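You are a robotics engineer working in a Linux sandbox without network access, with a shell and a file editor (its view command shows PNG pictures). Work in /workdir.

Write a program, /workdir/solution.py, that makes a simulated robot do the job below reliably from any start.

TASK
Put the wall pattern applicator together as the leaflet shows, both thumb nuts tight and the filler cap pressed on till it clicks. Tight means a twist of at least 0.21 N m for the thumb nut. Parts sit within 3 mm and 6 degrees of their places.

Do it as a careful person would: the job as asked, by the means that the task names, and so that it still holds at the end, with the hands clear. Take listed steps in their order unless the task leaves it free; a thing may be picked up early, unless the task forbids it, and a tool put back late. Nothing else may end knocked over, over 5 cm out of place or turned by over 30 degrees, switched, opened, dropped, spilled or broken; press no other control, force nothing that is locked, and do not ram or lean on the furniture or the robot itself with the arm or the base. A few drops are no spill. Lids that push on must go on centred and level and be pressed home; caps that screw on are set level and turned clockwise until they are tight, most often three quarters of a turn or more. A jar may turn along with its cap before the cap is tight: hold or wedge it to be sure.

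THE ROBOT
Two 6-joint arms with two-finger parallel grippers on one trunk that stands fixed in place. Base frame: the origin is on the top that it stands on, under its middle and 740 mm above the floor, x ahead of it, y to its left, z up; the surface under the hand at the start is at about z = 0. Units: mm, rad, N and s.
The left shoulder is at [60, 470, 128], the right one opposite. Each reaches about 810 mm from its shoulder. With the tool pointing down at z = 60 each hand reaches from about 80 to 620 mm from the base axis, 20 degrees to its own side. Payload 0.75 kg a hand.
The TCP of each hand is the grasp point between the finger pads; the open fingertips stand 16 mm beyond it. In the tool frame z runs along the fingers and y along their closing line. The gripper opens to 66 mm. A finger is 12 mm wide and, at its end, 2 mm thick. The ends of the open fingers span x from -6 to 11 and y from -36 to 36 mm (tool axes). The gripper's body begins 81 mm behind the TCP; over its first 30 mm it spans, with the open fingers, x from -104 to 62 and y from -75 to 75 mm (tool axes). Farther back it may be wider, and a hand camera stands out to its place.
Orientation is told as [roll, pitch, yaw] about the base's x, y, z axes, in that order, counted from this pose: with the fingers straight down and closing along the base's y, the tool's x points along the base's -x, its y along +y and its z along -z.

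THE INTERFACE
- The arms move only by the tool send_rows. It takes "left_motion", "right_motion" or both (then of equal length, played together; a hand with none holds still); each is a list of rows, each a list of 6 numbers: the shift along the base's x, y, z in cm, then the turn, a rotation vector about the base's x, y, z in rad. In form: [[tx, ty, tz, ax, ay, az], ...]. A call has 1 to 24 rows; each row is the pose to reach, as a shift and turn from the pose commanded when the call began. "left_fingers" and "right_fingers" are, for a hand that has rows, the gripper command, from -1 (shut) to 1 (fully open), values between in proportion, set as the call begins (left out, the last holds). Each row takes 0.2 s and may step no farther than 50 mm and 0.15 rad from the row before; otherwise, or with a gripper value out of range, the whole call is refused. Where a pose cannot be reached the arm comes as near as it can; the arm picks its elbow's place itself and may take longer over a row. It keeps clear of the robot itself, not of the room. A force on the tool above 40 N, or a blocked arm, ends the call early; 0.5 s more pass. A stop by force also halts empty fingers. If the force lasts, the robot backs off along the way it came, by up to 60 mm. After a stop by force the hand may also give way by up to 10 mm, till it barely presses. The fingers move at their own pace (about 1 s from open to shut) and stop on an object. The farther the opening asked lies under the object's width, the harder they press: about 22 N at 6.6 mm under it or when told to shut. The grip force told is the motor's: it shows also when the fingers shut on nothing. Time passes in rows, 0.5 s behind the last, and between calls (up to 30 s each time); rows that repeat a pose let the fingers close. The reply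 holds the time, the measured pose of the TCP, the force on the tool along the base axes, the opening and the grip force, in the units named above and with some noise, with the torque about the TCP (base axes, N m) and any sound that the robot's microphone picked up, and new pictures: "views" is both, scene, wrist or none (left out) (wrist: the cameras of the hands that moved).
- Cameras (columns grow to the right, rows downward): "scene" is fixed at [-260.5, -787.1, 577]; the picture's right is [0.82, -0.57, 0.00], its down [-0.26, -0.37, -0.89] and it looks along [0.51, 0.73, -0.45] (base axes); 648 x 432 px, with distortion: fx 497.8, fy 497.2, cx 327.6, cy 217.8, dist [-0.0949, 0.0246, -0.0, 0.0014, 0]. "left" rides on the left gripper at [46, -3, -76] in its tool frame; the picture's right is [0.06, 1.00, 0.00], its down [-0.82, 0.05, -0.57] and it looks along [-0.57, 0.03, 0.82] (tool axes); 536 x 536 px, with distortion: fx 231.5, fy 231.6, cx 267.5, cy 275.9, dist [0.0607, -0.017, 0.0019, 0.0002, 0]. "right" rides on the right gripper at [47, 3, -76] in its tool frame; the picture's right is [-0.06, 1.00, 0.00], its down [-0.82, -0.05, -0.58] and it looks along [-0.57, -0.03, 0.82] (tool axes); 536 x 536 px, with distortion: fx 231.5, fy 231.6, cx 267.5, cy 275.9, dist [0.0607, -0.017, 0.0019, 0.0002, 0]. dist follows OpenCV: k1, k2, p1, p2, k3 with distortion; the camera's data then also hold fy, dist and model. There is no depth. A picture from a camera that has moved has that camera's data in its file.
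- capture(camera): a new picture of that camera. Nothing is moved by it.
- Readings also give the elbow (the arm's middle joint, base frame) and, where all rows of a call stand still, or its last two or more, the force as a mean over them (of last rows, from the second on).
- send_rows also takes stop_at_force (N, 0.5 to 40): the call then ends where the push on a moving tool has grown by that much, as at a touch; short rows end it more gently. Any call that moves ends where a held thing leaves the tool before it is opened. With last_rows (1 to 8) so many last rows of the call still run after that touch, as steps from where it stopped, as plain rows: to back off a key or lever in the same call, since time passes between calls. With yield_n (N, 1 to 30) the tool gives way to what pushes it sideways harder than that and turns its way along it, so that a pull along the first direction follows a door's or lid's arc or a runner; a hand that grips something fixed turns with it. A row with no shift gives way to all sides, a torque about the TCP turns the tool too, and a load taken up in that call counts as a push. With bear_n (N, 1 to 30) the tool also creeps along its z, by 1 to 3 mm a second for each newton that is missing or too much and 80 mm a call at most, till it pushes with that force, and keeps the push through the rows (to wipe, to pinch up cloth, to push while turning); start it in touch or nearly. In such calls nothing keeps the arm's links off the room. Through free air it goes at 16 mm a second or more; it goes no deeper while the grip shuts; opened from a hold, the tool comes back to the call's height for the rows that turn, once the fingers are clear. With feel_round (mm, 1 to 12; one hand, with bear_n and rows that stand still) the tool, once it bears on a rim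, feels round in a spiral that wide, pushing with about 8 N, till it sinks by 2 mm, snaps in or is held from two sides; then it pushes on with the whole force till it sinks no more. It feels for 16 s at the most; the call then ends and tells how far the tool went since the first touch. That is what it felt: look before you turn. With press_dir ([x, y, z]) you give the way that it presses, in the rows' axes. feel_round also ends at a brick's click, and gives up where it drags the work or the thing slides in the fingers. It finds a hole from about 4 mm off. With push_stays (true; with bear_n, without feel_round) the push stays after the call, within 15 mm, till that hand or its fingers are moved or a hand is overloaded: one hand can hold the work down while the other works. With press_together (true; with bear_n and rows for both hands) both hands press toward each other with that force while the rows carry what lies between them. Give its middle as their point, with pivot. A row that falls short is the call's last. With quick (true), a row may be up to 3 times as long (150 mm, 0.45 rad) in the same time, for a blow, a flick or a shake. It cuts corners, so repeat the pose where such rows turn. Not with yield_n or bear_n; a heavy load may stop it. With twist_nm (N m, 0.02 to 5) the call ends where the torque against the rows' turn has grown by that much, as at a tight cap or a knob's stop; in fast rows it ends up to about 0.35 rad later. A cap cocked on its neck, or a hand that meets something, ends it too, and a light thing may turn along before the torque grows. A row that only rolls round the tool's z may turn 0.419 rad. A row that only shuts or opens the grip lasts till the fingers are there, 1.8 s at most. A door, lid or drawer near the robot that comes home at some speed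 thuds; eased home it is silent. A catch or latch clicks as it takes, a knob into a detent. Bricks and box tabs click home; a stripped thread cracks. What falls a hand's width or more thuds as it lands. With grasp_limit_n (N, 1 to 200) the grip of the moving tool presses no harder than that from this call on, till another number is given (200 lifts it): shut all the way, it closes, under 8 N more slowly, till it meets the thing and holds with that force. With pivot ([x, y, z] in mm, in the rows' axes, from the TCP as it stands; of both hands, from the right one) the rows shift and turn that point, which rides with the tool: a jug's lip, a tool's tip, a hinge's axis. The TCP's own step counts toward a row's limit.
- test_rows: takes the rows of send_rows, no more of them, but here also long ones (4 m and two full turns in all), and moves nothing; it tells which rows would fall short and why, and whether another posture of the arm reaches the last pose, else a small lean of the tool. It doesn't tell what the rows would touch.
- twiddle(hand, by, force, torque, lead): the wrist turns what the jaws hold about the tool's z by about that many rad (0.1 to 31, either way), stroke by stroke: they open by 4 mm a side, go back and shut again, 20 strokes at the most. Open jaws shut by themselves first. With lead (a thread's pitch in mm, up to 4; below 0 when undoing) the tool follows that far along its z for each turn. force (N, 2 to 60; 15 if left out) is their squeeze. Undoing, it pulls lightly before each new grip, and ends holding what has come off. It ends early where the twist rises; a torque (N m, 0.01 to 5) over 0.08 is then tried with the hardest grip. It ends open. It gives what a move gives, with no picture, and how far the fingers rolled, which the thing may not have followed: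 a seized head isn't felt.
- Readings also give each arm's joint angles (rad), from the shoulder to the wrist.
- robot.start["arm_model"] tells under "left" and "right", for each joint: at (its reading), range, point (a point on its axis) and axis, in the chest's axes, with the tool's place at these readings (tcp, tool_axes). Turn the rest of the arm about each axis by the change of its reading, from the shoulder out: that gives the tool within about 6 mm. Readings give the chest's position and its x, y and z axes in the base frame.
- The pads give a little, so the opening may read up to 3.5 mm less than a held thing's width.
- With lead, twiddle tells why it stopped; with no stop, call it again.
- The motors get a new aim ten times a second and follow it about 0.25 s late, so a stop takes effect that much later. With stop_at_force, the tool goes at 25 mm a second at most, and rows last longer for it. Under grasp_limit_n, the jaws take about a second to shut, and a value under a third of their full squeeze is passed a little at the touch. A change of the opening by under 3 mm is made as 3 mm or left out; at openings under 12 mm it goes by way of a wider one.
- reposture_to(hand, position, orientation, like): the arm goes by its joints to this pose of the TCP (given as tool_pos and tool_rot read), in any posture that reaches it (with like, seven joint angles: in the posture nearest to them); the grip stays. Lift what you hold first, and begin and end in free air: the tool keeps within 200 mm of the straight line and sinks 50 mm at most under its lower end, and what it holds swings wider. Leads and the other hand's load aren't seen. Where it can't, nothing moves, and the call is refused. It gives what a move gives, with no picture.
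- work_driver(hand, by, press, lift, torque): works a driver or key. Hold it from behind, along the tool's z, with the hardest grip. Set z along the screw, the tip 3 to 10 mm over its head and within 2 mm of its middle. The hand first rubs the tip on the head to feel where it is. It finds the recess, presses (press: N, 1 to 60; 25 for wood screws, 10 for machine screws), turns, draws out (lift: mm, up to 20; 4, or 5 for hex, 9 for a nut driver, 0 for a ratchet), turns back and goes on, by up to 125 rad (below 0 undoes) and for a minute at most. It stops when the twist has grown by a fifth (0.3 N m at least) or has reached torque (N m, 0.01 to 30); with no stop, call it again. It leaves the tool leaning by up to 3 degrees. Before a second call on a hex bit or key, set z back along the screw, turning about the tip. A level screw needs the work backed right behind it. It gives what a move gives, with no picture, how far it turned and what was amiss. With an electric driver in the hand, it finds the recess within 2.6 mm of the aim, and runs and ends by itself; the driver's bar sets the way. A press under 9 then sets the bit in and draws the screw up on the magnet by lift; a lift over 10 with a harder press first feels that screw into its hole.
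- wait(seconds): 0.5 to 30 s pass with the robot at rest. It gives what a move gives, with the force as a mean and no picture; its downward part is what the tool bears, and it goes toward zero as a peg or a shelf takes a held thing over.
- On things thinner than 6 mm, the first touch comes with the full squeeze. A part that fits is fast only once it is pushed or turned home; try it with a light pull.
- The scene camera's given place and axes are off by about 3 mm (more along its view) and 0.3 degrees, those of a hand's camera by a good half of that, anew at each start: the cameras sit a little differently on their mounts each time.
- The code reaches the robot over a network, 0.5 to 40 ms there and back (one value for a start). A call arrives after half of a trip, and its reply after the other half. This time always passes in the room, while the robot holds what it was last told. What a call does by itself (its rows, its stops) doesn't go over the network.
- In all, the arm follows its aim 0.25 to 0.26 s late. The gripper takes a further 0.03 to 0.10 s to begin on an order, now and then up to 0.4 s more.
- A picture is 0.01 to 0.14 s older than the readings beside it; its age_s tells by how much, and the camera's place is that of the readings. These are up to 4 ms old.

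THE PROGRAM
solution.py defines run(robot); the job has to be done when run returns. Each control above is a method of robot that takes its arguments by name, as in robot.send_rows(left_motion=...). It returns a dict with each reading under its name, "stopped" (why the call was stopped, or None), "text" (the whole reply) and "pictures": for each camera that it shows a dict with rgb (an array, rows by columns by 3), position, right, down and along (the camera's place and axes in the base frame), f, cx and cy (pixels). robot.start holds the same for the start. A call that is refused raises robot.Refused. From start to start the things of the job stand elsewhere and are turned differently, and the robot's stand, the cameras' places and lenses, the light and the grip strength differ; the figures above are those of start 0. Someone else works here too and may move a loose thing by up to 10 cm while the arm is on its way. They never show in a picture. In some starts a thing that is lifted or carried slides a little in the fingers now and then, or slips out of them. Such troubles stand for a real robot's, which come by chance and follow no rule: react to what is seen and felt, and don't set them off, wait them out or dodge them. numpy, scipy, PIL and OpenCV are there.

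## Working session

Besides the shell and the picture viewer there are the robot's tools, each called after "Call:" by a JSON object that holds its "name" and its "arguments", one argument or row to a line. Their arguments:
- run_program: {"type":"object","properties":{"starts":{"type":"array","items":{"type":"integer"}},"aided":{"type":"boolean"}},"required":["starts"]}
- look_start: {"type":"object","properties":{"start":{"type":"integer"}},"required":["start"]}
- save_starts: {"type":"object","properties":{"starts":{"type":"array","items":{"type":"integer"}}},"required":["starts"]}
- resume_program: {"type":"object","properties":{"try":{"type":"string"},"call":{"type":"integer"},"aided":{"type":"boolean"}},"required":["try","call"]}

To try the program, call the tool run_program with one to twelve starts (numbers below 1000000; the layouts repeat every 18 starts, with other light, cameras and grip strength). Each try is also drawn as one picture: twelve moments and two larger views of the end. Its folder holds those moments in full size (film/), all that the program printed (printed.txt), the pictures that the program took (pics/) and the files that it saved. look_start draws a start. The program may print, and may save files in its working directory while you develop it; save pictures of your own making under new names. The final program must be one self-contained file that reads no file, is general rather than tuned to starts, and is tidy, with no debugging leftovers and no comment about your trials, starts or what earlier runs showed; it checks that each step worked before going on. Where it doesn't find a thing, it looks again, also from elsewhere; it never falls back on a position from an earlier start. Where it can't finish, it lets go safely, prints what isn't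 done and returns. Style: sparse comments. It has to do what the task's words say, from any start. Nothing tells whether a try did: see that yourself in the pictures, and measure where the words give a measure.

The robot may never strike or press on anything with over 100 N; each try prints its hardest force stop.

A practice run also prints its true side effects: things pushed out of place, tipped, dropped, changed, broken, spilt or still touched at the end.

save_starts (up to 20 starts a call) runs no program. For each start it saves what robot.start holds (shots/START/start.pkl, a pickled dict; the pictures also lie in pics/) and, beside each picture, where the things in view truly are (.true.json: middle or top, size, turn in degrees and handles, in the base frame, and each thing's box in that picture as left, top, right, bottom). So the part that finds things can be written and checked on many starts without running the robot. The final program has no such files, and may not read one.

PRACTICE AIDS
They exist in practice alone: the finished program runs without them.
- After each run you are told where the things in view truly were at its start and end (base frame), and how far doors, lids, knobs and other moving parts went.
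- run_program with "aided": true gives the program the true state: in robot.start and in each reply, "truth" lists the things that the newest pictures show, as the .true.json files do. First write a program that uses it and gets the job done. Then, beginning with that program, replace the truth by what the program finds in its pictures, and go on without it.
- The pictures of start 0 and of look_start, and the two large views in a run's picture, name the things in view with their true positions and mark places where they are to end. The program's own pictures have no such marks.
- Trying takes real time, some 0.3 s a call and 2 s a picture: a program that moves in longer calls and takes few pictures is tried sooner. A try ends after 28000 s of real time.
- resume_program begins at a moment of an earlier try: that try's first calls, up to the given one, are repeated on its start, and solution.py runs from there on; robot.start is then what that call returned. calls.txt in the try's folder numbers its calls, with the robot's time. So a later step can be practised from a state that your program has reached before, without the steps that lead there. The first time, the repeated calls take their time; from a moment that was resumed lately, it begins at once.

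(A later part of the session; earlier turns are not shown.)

Call:
{"name": "run_program", "arguments": {
  "starts": [109,110,111,112,113,114,115,116,117],
  "aided": true
}}

```text
start 109: the program ran to its end; ended at 121 s after 71 calls; force stops 0; side effects: none; picture: runs/023_start109/film.png
truly, at the start (base frame, mm): bearing block middle [313.0, -227.0, 13.0], turned -23.0 degrees; bearing block middle [357.0, -192.0, 13.0], turned -46.0 degrees; bearing block middle [397.0, -317.0, 13.0], turned 131.0 degrees; bearing block middle [161.0, -12.0, 13.0], turned -98.0 degrees; bearing block middle [196.0, -126.0, 13.0], turned -136.0 degrees; bearing block middle [414.0, -453.0, 13.0], turned -17.0 degrees; pattern roller middle [351.0, 325.0, 40.0], turned -90.0 degrees; sponge roller middle [441.0, 325.0, 40.0], turned -90.0 degrees; scoop roller middle [261.0, 325.0, 40.0], turned -90.0 degrees; keeper bar middle [136.0, -228.0, 5.0], turned 97.0 degrees; keeper bar middle [205.0, -403.0, 5.0], turned -110.0 degrees; paint wiper middle [563.0, -281.0, 5.0], turned -135.0 degrees; thumb nut middle [181.0, -322.0, 8.0], turned -124.0 degrees; thumb nut middle [519.0, -135.0, 8.0], turned 17.0 degrees; filler cap middle [151.0, -76.0, 8.0], turned -43.0 degrees; applicator frame middle [387.0, 30.0, 48.0], turned -90.0 degrees
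truly, at the end (base frame, mm): bearing block middle [313.0, -227.0, 13.0], turned -23.0 degrees; bearing block middle [397.0, -317.0, 13.0], turned 131.0 degrees; bearing block middle [161.0, -12.0, 13.0], turned -98.0 degrees; bearing block middle [196.0, -126.0, 13.0], turned -136.0 degrees; bearing block middle [414.0, -453.0, 13.0], turned -17.0 degrees; pattern roller middle [351.0, 325.0, 40.0], turned -90.0 degrees; sponge roller middle [441.0, 325.0, 40.0], turned -90.0 degrees; scoop roller middle [261.0, 325.0, 40.0], turned -90.0 degrees; keeper bar middle [136.0, -228.0, 5.0], turned 97.0 degrees; keeper bar middle [205.0, -403.0, 5.0], turned -110.0 degrees; paint wiper middle [563.0, -281.0, 5.0], turned -135.0 degrees; thumb nut middle [181.0, -322.0, 8.0], turned -124.0 degrees; thumb nut middle [519.0, -135.0, 8.0], turned 17.0 degrees; filler cap middle [151.0, -76.0, 8.0], turned -43.0 degrees; concealed hinge middle [282.0, -543.0, 26.0], turned -90.0 degrees; concealed hinge middle [282.0, -637.0, 26.0], turned -90.0 degrees

start 110: the program ran to its end; ended at 123 s after 71 calls; force stops 0; side effects: none; picture: runs/023_start110/film.png
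truly, at the start (base frame, mm): bearing block middle [410.0, -193.0, 13.0], turned -118.0 degrees; bearing block middle [159.0, 9.0, 13.0], turned 16.0 degrees; bearing block middle [127.0, -95.0, 13.0], turned 21.0 degrees; bearing block middle [147.0, -199.0, 13.0], turned -17.0 degrees; bearing block middle [207.0, -182.0, 13.0], turned -113.0 degrees; bearing block middle [294.0, -359.0, 13.0], turned 128.0 degrees; pattern roller middle [351.0, 275.0, 40.0], turned -90.0 degrees; sponge roller middle [441.0, 275.0, 40.0], turned -90.0 degrees; scoop roller middle [261.0, 275.0, 40.0], turned -90.0 degrees; keeper bar middle [176.0, -285.0, 5.0], turned 94.0 degrees; keeper bar middle [384.0, -491.0, 5.0], turned 80.0 degrees; paint wiper middle [461.0, -310.0, 28.0], turned -90.0 degrees; thumb nut middle [374.0, -307.0, 8.0], turned 30.0 degrees; thumb nut middle [400.0, -249.0, 8.0], turned 137.0 degrees; filler cap middle [520.0, -393.0, 8.0], turned 30.0 degrees; applicator frame middle [387.0, -20.0, 48.0], turned -90.0 degrees
truly, at the end (base frame, mm): bearing block middle [159.0, 9.0, 13.0], turned 16.0 degrees; bearing block middle [127.0, -95.0, 13.0], turned 21.0 degrees; bearing block middle [147.0, -199.0, 13.0], turned -17.0 degrees; bearing block middle [207.0, -182.0, 13.0], turned -113.0 degrees; bearing block middle [294.0, -359.0, 13.0], turned 128.0 degrees; pattern roller middle [351.0, 275.0, 40.0], turned -90.0 degrees; sponge roller middle [441.0, 275.0, 40.0], turned -90.0 degrees; scoop roller middle [261.0, 275.0, 40.0], turned -90.0 degrees; keeper bar middle [176.0, -285.0, 5.0], turned 94.0 degrees; keeper bar middle [384.0, -491.0, 5.0], turned 80.0 degrees; paint wiper middle [461.0, -310.0, 28.0], turned -90.0 degrees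; thumb nut middle [374.0, -307.0, 8.0], turned 30.0 degrees; thumb nut middle [400.0, -249.0, 8.0], turned 137.0 degrees; concealed hinge middle [282.0, -593.0, 26.0], turned -90.0 degrees; concealed hinge middle [282.0, -687.0, 26.0], turned -90.0 degrees; hinge damper middle [400.0, -640.0, 11.0], turned -90.0 degrees

start 111: the program ran to its end; ended at 122 s after 71 calls; force stops 0; side effects: none; picture: runs/023_start111/film.png
truly, at the start (base frame, mm): bearing block middle [357.0, -97.0, 13.0], turned 49.0 degrees; bearing block middle [136.0, -375.0, 13.0], turned -124.0 degrees; bearing block middle [361.0, -305.0, 13.0], turned 160.0 degrees; bearing block middle [23.0, -191.0, 13.0], turned 79.0 degrees; bearing block middle [151.0, -208.0, 13.0], turned -150.0 degrees; bearing block middle [329.0, -153.0, 13.0], turned 160.0 degrees; pattern roller middle [300.0, 375.0, 40.0], turned -90.0 degrees; sponge roller middle [390.0, 375.0, 40.0], turned -90.0 degrees; scoop roller middle [210.0, 375.0, 40.0], turned -90.0 degrees; keeper bar middle [253.0, -294.0, 13.0], turned -86.0 degrees; keeper bar middle [262.0, -142.0, 5.0], turned -154.0 degrees; paint wiper middle [519.0, -100.0, 5.0], turned -86.0 degrees; thumb nut middle [341.0, -209.0, 8.0], turned 22.0 degrees; thumb nut middle [29.0, -107.0, 8.0], turned -104.0 degrees; filler cap middle [100.0, -321.0, 8.0], turned -66.0 degrees; applicator frame middle [337.0, 80.0, 48.0], turned -90.0 degrees
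truly, at the end (base frame, mm): bearing block middle [357.0, -97.0, 13.0], turned 49.0 degrees; bearing block middle [136.0, -375.0, 13.0], turned -124.0 degrees; bearing block middle [361.0, -305.0, 13.0], turned 160.0 degrees; bearing block middle [23.0, -191.0, 13.0], turned 79.0 degrees; bearing block middle [151.0, -208.0, 13.0], turned -150.0 degrees; bearing block middle [329.0, -153.0, 13.0], turned 160.0 degrees; pattern roller middle [300.0, 375.0, 40.0], turned -90.0 degrees; sponge roller middle [390.0, 375.0, 40.0], turned -90.0 degrees; scoop roller middle [210.0, 375.0, 40.0], turned -90.0 degrees; keeper bar middle [253.0, -294.0, 13.0], turned -86.0 degrees; keeper bar middle [262.0, -142.0, 5.0], turned -154.0 degrees; paint wiper middle [519.0, -100.0, 5.0], turned -86.0 degrees; thumb nut middle [341.0, -209.0, 8.0], turned 22.0 degrees; thumb nut middle [29.0, -107.0, 8.0], turned -104.0 degrees; filler cap middle [100.0, -321.0, 8.0], turned -66.0 degrees; concealed hinge middle [233.0, -587.0, 26.0], turned -90.0 degrees

start 112: the program ran to its end; ended at 120 s after 71 calls; force stops 0; side effects: none; picture: runs/023_start112/film.png
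truly, at the start (base frame, mm): bearing block middle [289.0, -99.0, 13.0], turned 119.0 degrees; bearing block middle [361.0, -121.0, 13.0], turned -175.0 degrees; bearing block middle [162.0, 13.0, 13.0], turned -80.0 degrees; bearing block middle [216.0, -251.0, 13.0], turned 21.0 degrees; bearing block middle [117.0, 16.0, 13.0], turned 84.0 degrees; bearing block middle [88.0, -214.0, 13.0], turned -49.0 degrees; pattern roller middle [351.0, 375.0, 40.0], turned -90.0 degrees; sponge roller middle [441.0, 375.0, 40.0], turned -90.0 degrees; scoop roller middle [261.0, 375.0, 40.0], turned -90.0 degrees; keeper bar middle [364.0, -269.0, 13.0], turned -70.0 degrees; keeper bar middle [268.0, -387.0, 5.0], turned -75.0 degrees; paint wiper middle [461.0, -210.0, 28.0], turned -90.0 degrees; thumb nut middle [189.0, -125.0, 8.0], turned 104.0 degrees; thumb nut middle [524.0, -278.0, 8.0], turned 178.0 degrees; filler cap middle [624.0, -49.0, 8.0], turned -54.0 degrees; applicator frame middle [387.0, 80.0, 48.0], turned -90.0 degrees
truly, at the end (base frame, mm): bearing block middle [289.0, -99.0, 13.0], turned 119.0 degrees; bearing block middle [361.0, -121.0, 13.0], turned -175.0 degrees; bearing block middle [162.0, 13.0, 13.0], turned -80.0 degrees; bearing block middle [216.0, -251.0, 13.0], turned 21.0 degrees; bearing block middle [117.0, 16.0, 13.0], turned 84.0 degrees; bearing block middle [88.0, -214.0, 13.0], turned -49.0 degrees; pattern roller middle [351.0, 375.0, 40.0], turned -90.0 degrees; sponge roller middle [441.0, 375.0, 40.0], turned -90.0 degrees; scoop roller middle [261.0, 375.0, 40.0], turned -90.0 degrees; keeper bar middle [364.0, -269.0, 13.0], turned -70.0 degrees; keeper bar middle [268.0, -387.0, 5.0], turned -75.0 degrees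; paint wiper middle [461.0, -210.0, 28.0], turned -90.0 degrees; thumb nut middle [189.0, -125.0, 8.0], turned 104.0 degrees; thumb nut middle [524.0, -278.0, 8.0], turned 178.0 degrees; filler cap middle [624.0, -49.0, 8.0], turned -54.0 degrees; concealed hinge middle [282.0, -587.0, 26.0], turned -90.0 degrees

start 113: the program ran to its end; ended at 122 s after 71 calls; force stops 0; side effects: none; picture: runs/023_start113/film.png
truly, at the start (base frame, mm): bearing block middle [291.0, -212.0, 13.0], turned 69.0 degrees; bearing block middle [409.0, -108.0, 13.0], turned -55.0 degrees; bearing block middle [99.0, 36.0, 13.0], turned -20.0 degrees; bearing block middle [520.0, -79.0, 13.0], turned 94.0 degrees; bearing block middle [416.0, -231.0, 13.0], turned -9.0 degrees; pattern roller middle [350.0, 375.0, 40.0], turned -90.0 degrees; sponge roller middle [440.0, 375.0, 40.0], turned -90.0 degrees; scoop roller middle [260.0, 375.0, 40.0], turned -90.0 degrees; keeper bar middle [102.0, -193.0, 5.0], turned 160.0 degrees; keeper bar middle [347.0, -337.0, 9.0], turned 9.0 degrees; paint wiper middle [461.0, -210.0, 28.0], turned -90.0 degrees; thumb nut middle [349.0, -94.0, 8.0], turned -47.0 degrees; thumb nut middle [194.0, -308.0, 8.0], turned -124.0 degrees; filler cap middle [270.0, -107.0, 8.0], turned 139.0 degrees; applicator frame middle [387.0, 80.0, 48.0], turned -90.0 degrees; applicator leaflet middle [634.0, 270.0, 133.0], turned -90.0 degrees
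truly, at the end (base frame, mm): bearing block middle [291.0, -212.0, 13.0], turned 69.0 degrees; bearing block middle [504.0, -348.0, 13.0], turned 93.0 degrees; bearing block middle [409.0, -108.0, 13.0], turned -55.0 degrees; bearing block middle [99.0, 36.0, 13.0], turned -20.0 degrees; bearing block middle [520.0, -79.0, 13.0], turned 94.0 degrees; bearing block middle [416.0, -231.0, 13.0], turned -9.0 degrees; pattern roller middle [350.0, 375.0, 40.0], turned -90.0 degrees; sponge roller middle [440.0, 375.0, 40.0], turned -90.0 degrees; scoop roller middle [260.0, 375.0, 40.0], turned -90.0 degrees; keeper bar middle [102.0, -193.0, 5.0], turned 160.0 degrees; keeper bar middle [347.0, -337.0, 9.0], turned 9.0 degrees; paint wiper middle [461.0, -210.0, 28.0], turned -90.0 degrees; thumb nut middle [349.0, -94.0, 8.0], turned -47.0 degrees; thumb nut middle [194.0, -308.0, 8.0], turned -124.0 degrees; filler cap middle [270.0, -107.0, 8.0], turned 139.0 degrees; concealed hinge middle [283.0, -587.0, 26.0], turned -90.0 degrees

start 114: the program ran to its end; ended at 121 s after 71 calls; force stops 0; side effects: none; picture: runs/023_start114/film.png
truly, at the start (base frame, mm): bearing block middle [184.0, -252.0, 13.0], turned 96.0 degrees; bearing block middle [231.0, -229.0, 13.0], turned 175.0 degrees; bearing block middle [143.0, -278.0, 13.0], turned 14.0 degrees; bearing block middle [323.0, -238.0, 13.0], turned -48.0 degrees; bearing block middle [223.0, -271.0, 13.0], turned 42.0 degrees; bearing block middle [475.0, -139.0, 13.0], turned 113.0 degrees; pattern roller middle [300.0, 325.0, 40.0], turned -90.0 degrees; sponge roller middle [390.0, 325.0, 40.0], turned -90.0 degrees; scoop roller middle [210.0, 325.0, 40.0],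 turned -90.0 degrees; keeper bar middle [94.0, 124.0, 5.0], turned 133.0 degrees; keeper bar middle [72.0, -205.0, 5.0], turned 72.0 degrees; paint wiper middle [578.0, -166.0, 5.0], turned 103.0 degrees; thumb nut middle [332.0, -172.0, 8.0], turned -57.0 degrees; thumb nut middle [365.0, -440.0, 8.0], turned 163.0 degrees; filler cap middle [111.0, -9.0, 8.0], turned 16.0 degrees; applicator frame middle [337.0, 30.0, 48.0], turned -90.0 degrees
truly, at the end (base frame, mm): bearing block middle [184.0, -252.0, 13.0], turned 96.0 degrees; bearing block middle [231.0, -229.0, 13.0], turned 175.0 degrees; bearing block middle [143.0, -278.0, 13.0], turned 14.0 degrees; bearing block middle [323.0, -238.0, 13.0], turned -48.0 degrees; bearing block middle [223.0, -271.0, 13.0], turned 42.0 degrees; bearing block middle [475.0, -139.0, 13.0], turned 113.0 degrees; pattern roller middle [300.0, 325.0, 40.0], turned -90.0 degrees; sponge roller middle [390.0, 325.0, 40.0], turned -90.0 degrees; scoop roller middle [210.0, 325.0, 40.0], turned -90.0 degrees; keeper bar middle [94.0, 124.0, 5.0], turned 133.0 degrees; keeper bar middle [72.0, -205.0, 5.0], turned 72.0 degrees; paint wiper middle [578.0, -166.0, 5.0], turned 103.0 degrees; thumb nut middle [365.0, -440.0, 8.0], turned 163.0 degrees; filler cap middle [111.0, -9.0, 8.0], turned 16.0 degrees; concealed hinge middle [233.0, -543.0, 26.0], turned -90.0 degrees; concealed hinge middle [233.0, -637.0, 26.0], turned -90.0 degrees

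start 115: the program ran to its end; ended at 122 s after 71 calls; force stops 0; side effects: none; picture: runs/023_start115/film.png
truly, at the start (base frame, mm): bearing block middle [253.0, -86.0, 13.0], turned 177.0 degrees; bearing block middle [115.0, 42.0, 13.0], turned -134.0 degrees; bearing block middle [132.0, 176.0, 13.0], turned 97.0 degrees; bearing block middle [459.0, -34.0, 13.0], turned -96.0 degrees; bearing block middle [115.0, -5.0, 13.0], turned -57.0 degrees; bearing block middle [57.0, 150.0, 13.0], turned -20.0 degrees; pattern roller middle [301.0, 425.0, 40.0], turned -90.0 degrees; sponge roller middle [391.0, 425.0, 40.0], turned -90.0 degrees; scoop roller middle [211.0, 425.0, 40.0], turned -90.0 degrees; keeper bar middle [80.0, -85.0, 5.0], turned -103.0 degrees; keeper bar middle [105.0, -215.0, 5.0], turned 173.0 degrees; paint wiper middle [360.0, -207.0, 5.0], turned -88.0 degrees; thumb nut middle [608.0, -14.0, 8.0], turned 52.0 degrees; thumb nut middle [262.0, -234.0, 8.0], turned 12.0 degrees; filler cap middle [235.0, -145.0, 8.0], turned -99.0 degrees; applicator frame middle [337.0, 130.0, 48.0], turned -90.0 degrees
truly, at the end (base frame, mm): bearing block middle [253.0, -86.0, 13.0], turned 177.0 degrees; bearing block middle [115.0, 42.0, 13.0], turned -134.0 degrees; bearing block middle [132.0, 176.0, 13.0], turned 97.0 degrees; bearing block middle [115.0, -5.0, 13.0], turned -57.0 degrees; bearing block middle [57.0, 150.0, 13.0], turned -20.0 degrees; pattern roller middle [301.0, 425.0, 40.0], turned -90.0 degrees; sponge roller middle [391.0, 425.0, 40.0], turned -90.0 degrees; scoop roller middle [211.0, 425.0, 40.0], turned -90.0 degrees; keeper bar middle [80.0, -85.0, 5.0], turned -103.0 degrees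; keeper bar middle [105.0, -215.0, 5.0], turned 173.0 degrees; paint wiper middle [360.0, -207.0, 5.0], turned -88.0 degrees; thumb nut middle [608.0, -14.0, 8.0], turned 52.0 degrees; thumb nut middle [262.0, -234.0, 8.0], turned 12.0 degrees; filler cap middle [235.0, -145.0, 8.0], turned -99.0 degrees; concealed hinge middle [232.0, -537.0, 26.0], turned -90.0 degrees; concealed hinge middle [232.0, -443.0, 26.0], turned -90.0 degrees

start 116: the program ran to its end; ended at 119 s after 71 calls; force stops 0; side effects: none; picture: runs/023_start116/film.png
truly, at the start (base frame, mm): bearing block middle [397.0, -332.0, 13.0], turned 156.0 degrees; bearing block middle [357.0, -106.0, 13.0], turned -115.0 degrees; bearing block middle [290.0, -168.0, 13.0], turned 59.0 degrees; bearing block middle [65.0, -243.0, 13.0], turned 143.0 degrees; bearing block middle [294.0, -350.0, 13.0], turned 91.0 degrees; bearing block middle [337.0, -384.0, 13.0], turned -109.0 degrees; pattern roller middle [350.0, 375.0, 40.0], turned -90.0 degrees; sponge roller middle [440.0, 375.0, 40.0], turned -90.0 degrees; scoop roller middle [260.0, 375.0, 40.0], turned -90.0 degrees; keeper bar middle [121.0, -90.0, 5.0], turned -79.0 degrees; keeper bar middle [325.0, -254.0, 11.0], turned 72.0 degrees; paint wiper middle [561.0, -281.0, 5.0], turned -111.0 degrees; thumb nut middle [384.0, -173.0, 8.0], turned 37.0 degrees; thumb nut middle [142.0, -160.0, 8.0], turned -98.0 degrees; filler cap middle [202.0, -212.0, 8.0], turned -52.0 degrees; applicator frame middle [387.0, 80.0, 48.0], turned -90.0 degrees
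truly, at the end (base frame, mm): bearing block middle [397.0, -332.0, 13.0], turned 156.0 degrees; bearing block middle [290.0, -168.0, 13.0], turned 59.0 degrees; bearing block middle [65.0, -243.0, 13.0], turned 143.0 degrees; bearing block middle [294.0, -350.0, 13.0], turned 91.0 degrees; bearing block middle [337.0, -384.0, 13.0], turned -109.0 degrees; pattern roller middle [350.0, 375.0, 40.0], turned -90.0 degrees; sponge roller middle [440.0, 375.0, 40.0], turned -90.0 degrees; scoop roller middle [260.0, 375.0, 40.0], turned -90.0 degrees; keeper bar middle [121.0, -90.0, 5.0], turned -79.0 degrees; keeper bar middle [325.0, -254.0, 11.0], turned 72.0 degrees; paint wiper middle [561.0, -281.0, 5.0], turned -111.0 degrees; thumb nut middle [384.0, -173.0, 8.0], turned 37.0 degrees; thumb nut middle [142.0, -160.0, 8.0], turned -98.0 degrees; filler cap middle [202.0, -212.0, 8.0], turned -52.0 degrees; concealed hinge middle [283.0, -587.0, 26.0], turned -90.0 degrees; concealed hinge middle [283.0, -493.0, 26.0], turned -90.0 degrees

start 117: the program ran to its end; ended at 121 s after 71 calls; force stops 0; side effects: none; picture: runs/023_start117/film.png
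truly, at the start (base frame, mm): bearing block middle [83.0, -38.0, 13.0], turned -145.0 degrees; bearing block middle [329.0, -415.0, 13.0], turned 113.0 degrees; bearing block middle [4.0, -313.0, 13.0], turned -132.0 degrees; bearing block middle [202.0, -244.0, 13.0], turned 3.0 degrees; bearing block middle [130.0, -44.0, 13.0], turned 37.0 degrees; bearing block middle [104.0, -86.0, 13.0], turned -11.0 degrees; pattern roller middle [301.0, 225.0, 40.0], turned -90.0 degrees; sponge roller middle [390.0, 225.0, 40.0], turned -90.0 degrees; scoop roller middle [210.0, 225.0, 40.0], turned -90.0 degrees; keeper bar middle [60.0, -261.0, 5.0], turned 77.0 degrees; keeper bar middle [350.0, -511.0, 5.0], turned -6.0 degrees; paint wiper middle [478.0, -314.0, 5.0], turned 98.0 degrees; thumb nut middle [331.0, -259.0, 8.0], turned -84.0 degrees; thumb nut middle [252.0, -409.0, 8.0], turned -74.0 degrees; filler cap middle [279.0, -288.0, 8.0], turned 69.0 degrees; applicator frame middle [337.0, -70.0, 48.0], turned -90.0 degrees
truly, at the end (base frame, mm): bearing block middle [83.0, -38.0, 13.0], turned -145.0 degrees; bearing block middle [329.0, -415.0, 13.0], turned 113.0 degrees; bearing block middle [4.0, -313.0, 13.0], turned -132.0 degrees; bearing block middle [202.0, -244.0, 13.0], turned 3.0 degrees; bearing block middle [130.0, -44.0, 13.0], turned 37.0 degrees; bearing block middle [104.0, -86.0, 13.0], turned -11.0 degrees; pattern roller middle [301.0, 225.0, 40.0], turned -90.0 degrees; sponge roller middle [390.0, 225.0, 40.0], turned -90.0 degrees; scoop roller middle [210.0, 225.0, 40.0], turned -90.0 degrees; keeper bar middle [60.0, -261.0, 5.0], turned 77.0 degrees; keeper bar middle [350.0, -511.0, 5.0], turned -6.0 degrees; paint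 wiper middle [478.0, -314.0, 5.0], turned 98.0 degrees; thumb nut middle [331.0, -259.0, 8.0], turned -84.0 degrees; thumb nut middle [252.0, -409.0, 8.0], turned -74.0 degrees; filler cap middle [279.0, -288.0, 8.0], turned 69.0 degrees; concealed hinge middle [233.0, -643.0, 26.0], turned -90.0 degrees
```

```bash
cd /workdir; tail -qn3 runs/02[23]_start*/log.txt
```

```text
71 frame [316.7   80.69   0.  ] [11, 10]
71 frame [263.95 130.96   0.  ] [11, 11]
71 frame [318.52  80.76   0.  ] [11, 10]
71 frame [310.89  80.59   0.  ] [11, 11]
71 frame [317.46  77.85   0.  ] [12, 11]
71 frame [320.89  80.54   0.  ] [11, 11]
71 frame [314.59 181.18   0.  ] [10, 8]
71 frame [310.82 -23.58   0.  ] [9, 9]
71 frame [312.63  77.15   0.  ] [13, 11]
71 frame [311.79  27.78   0.  ] [9, 10]
71 frame [318.69 -23.24   0.  ] [10, 10]
71 frame [261.05  81.5    0.  ] [10, 11]
71 frame [308.18  80.21   0.  ] [13, 11]
71 frame [315.13  79.73   0.  ] [12, 11]
71 frame [262.56  26.8    0.  ] [11, 11]
71 frame [265.67 129.42   0.  ] [11, 11]
71 frame [321.69  80.6    0.  ] [11, 10]
71 frame [260.58 -70.56   0.  ] [11, 11]
```

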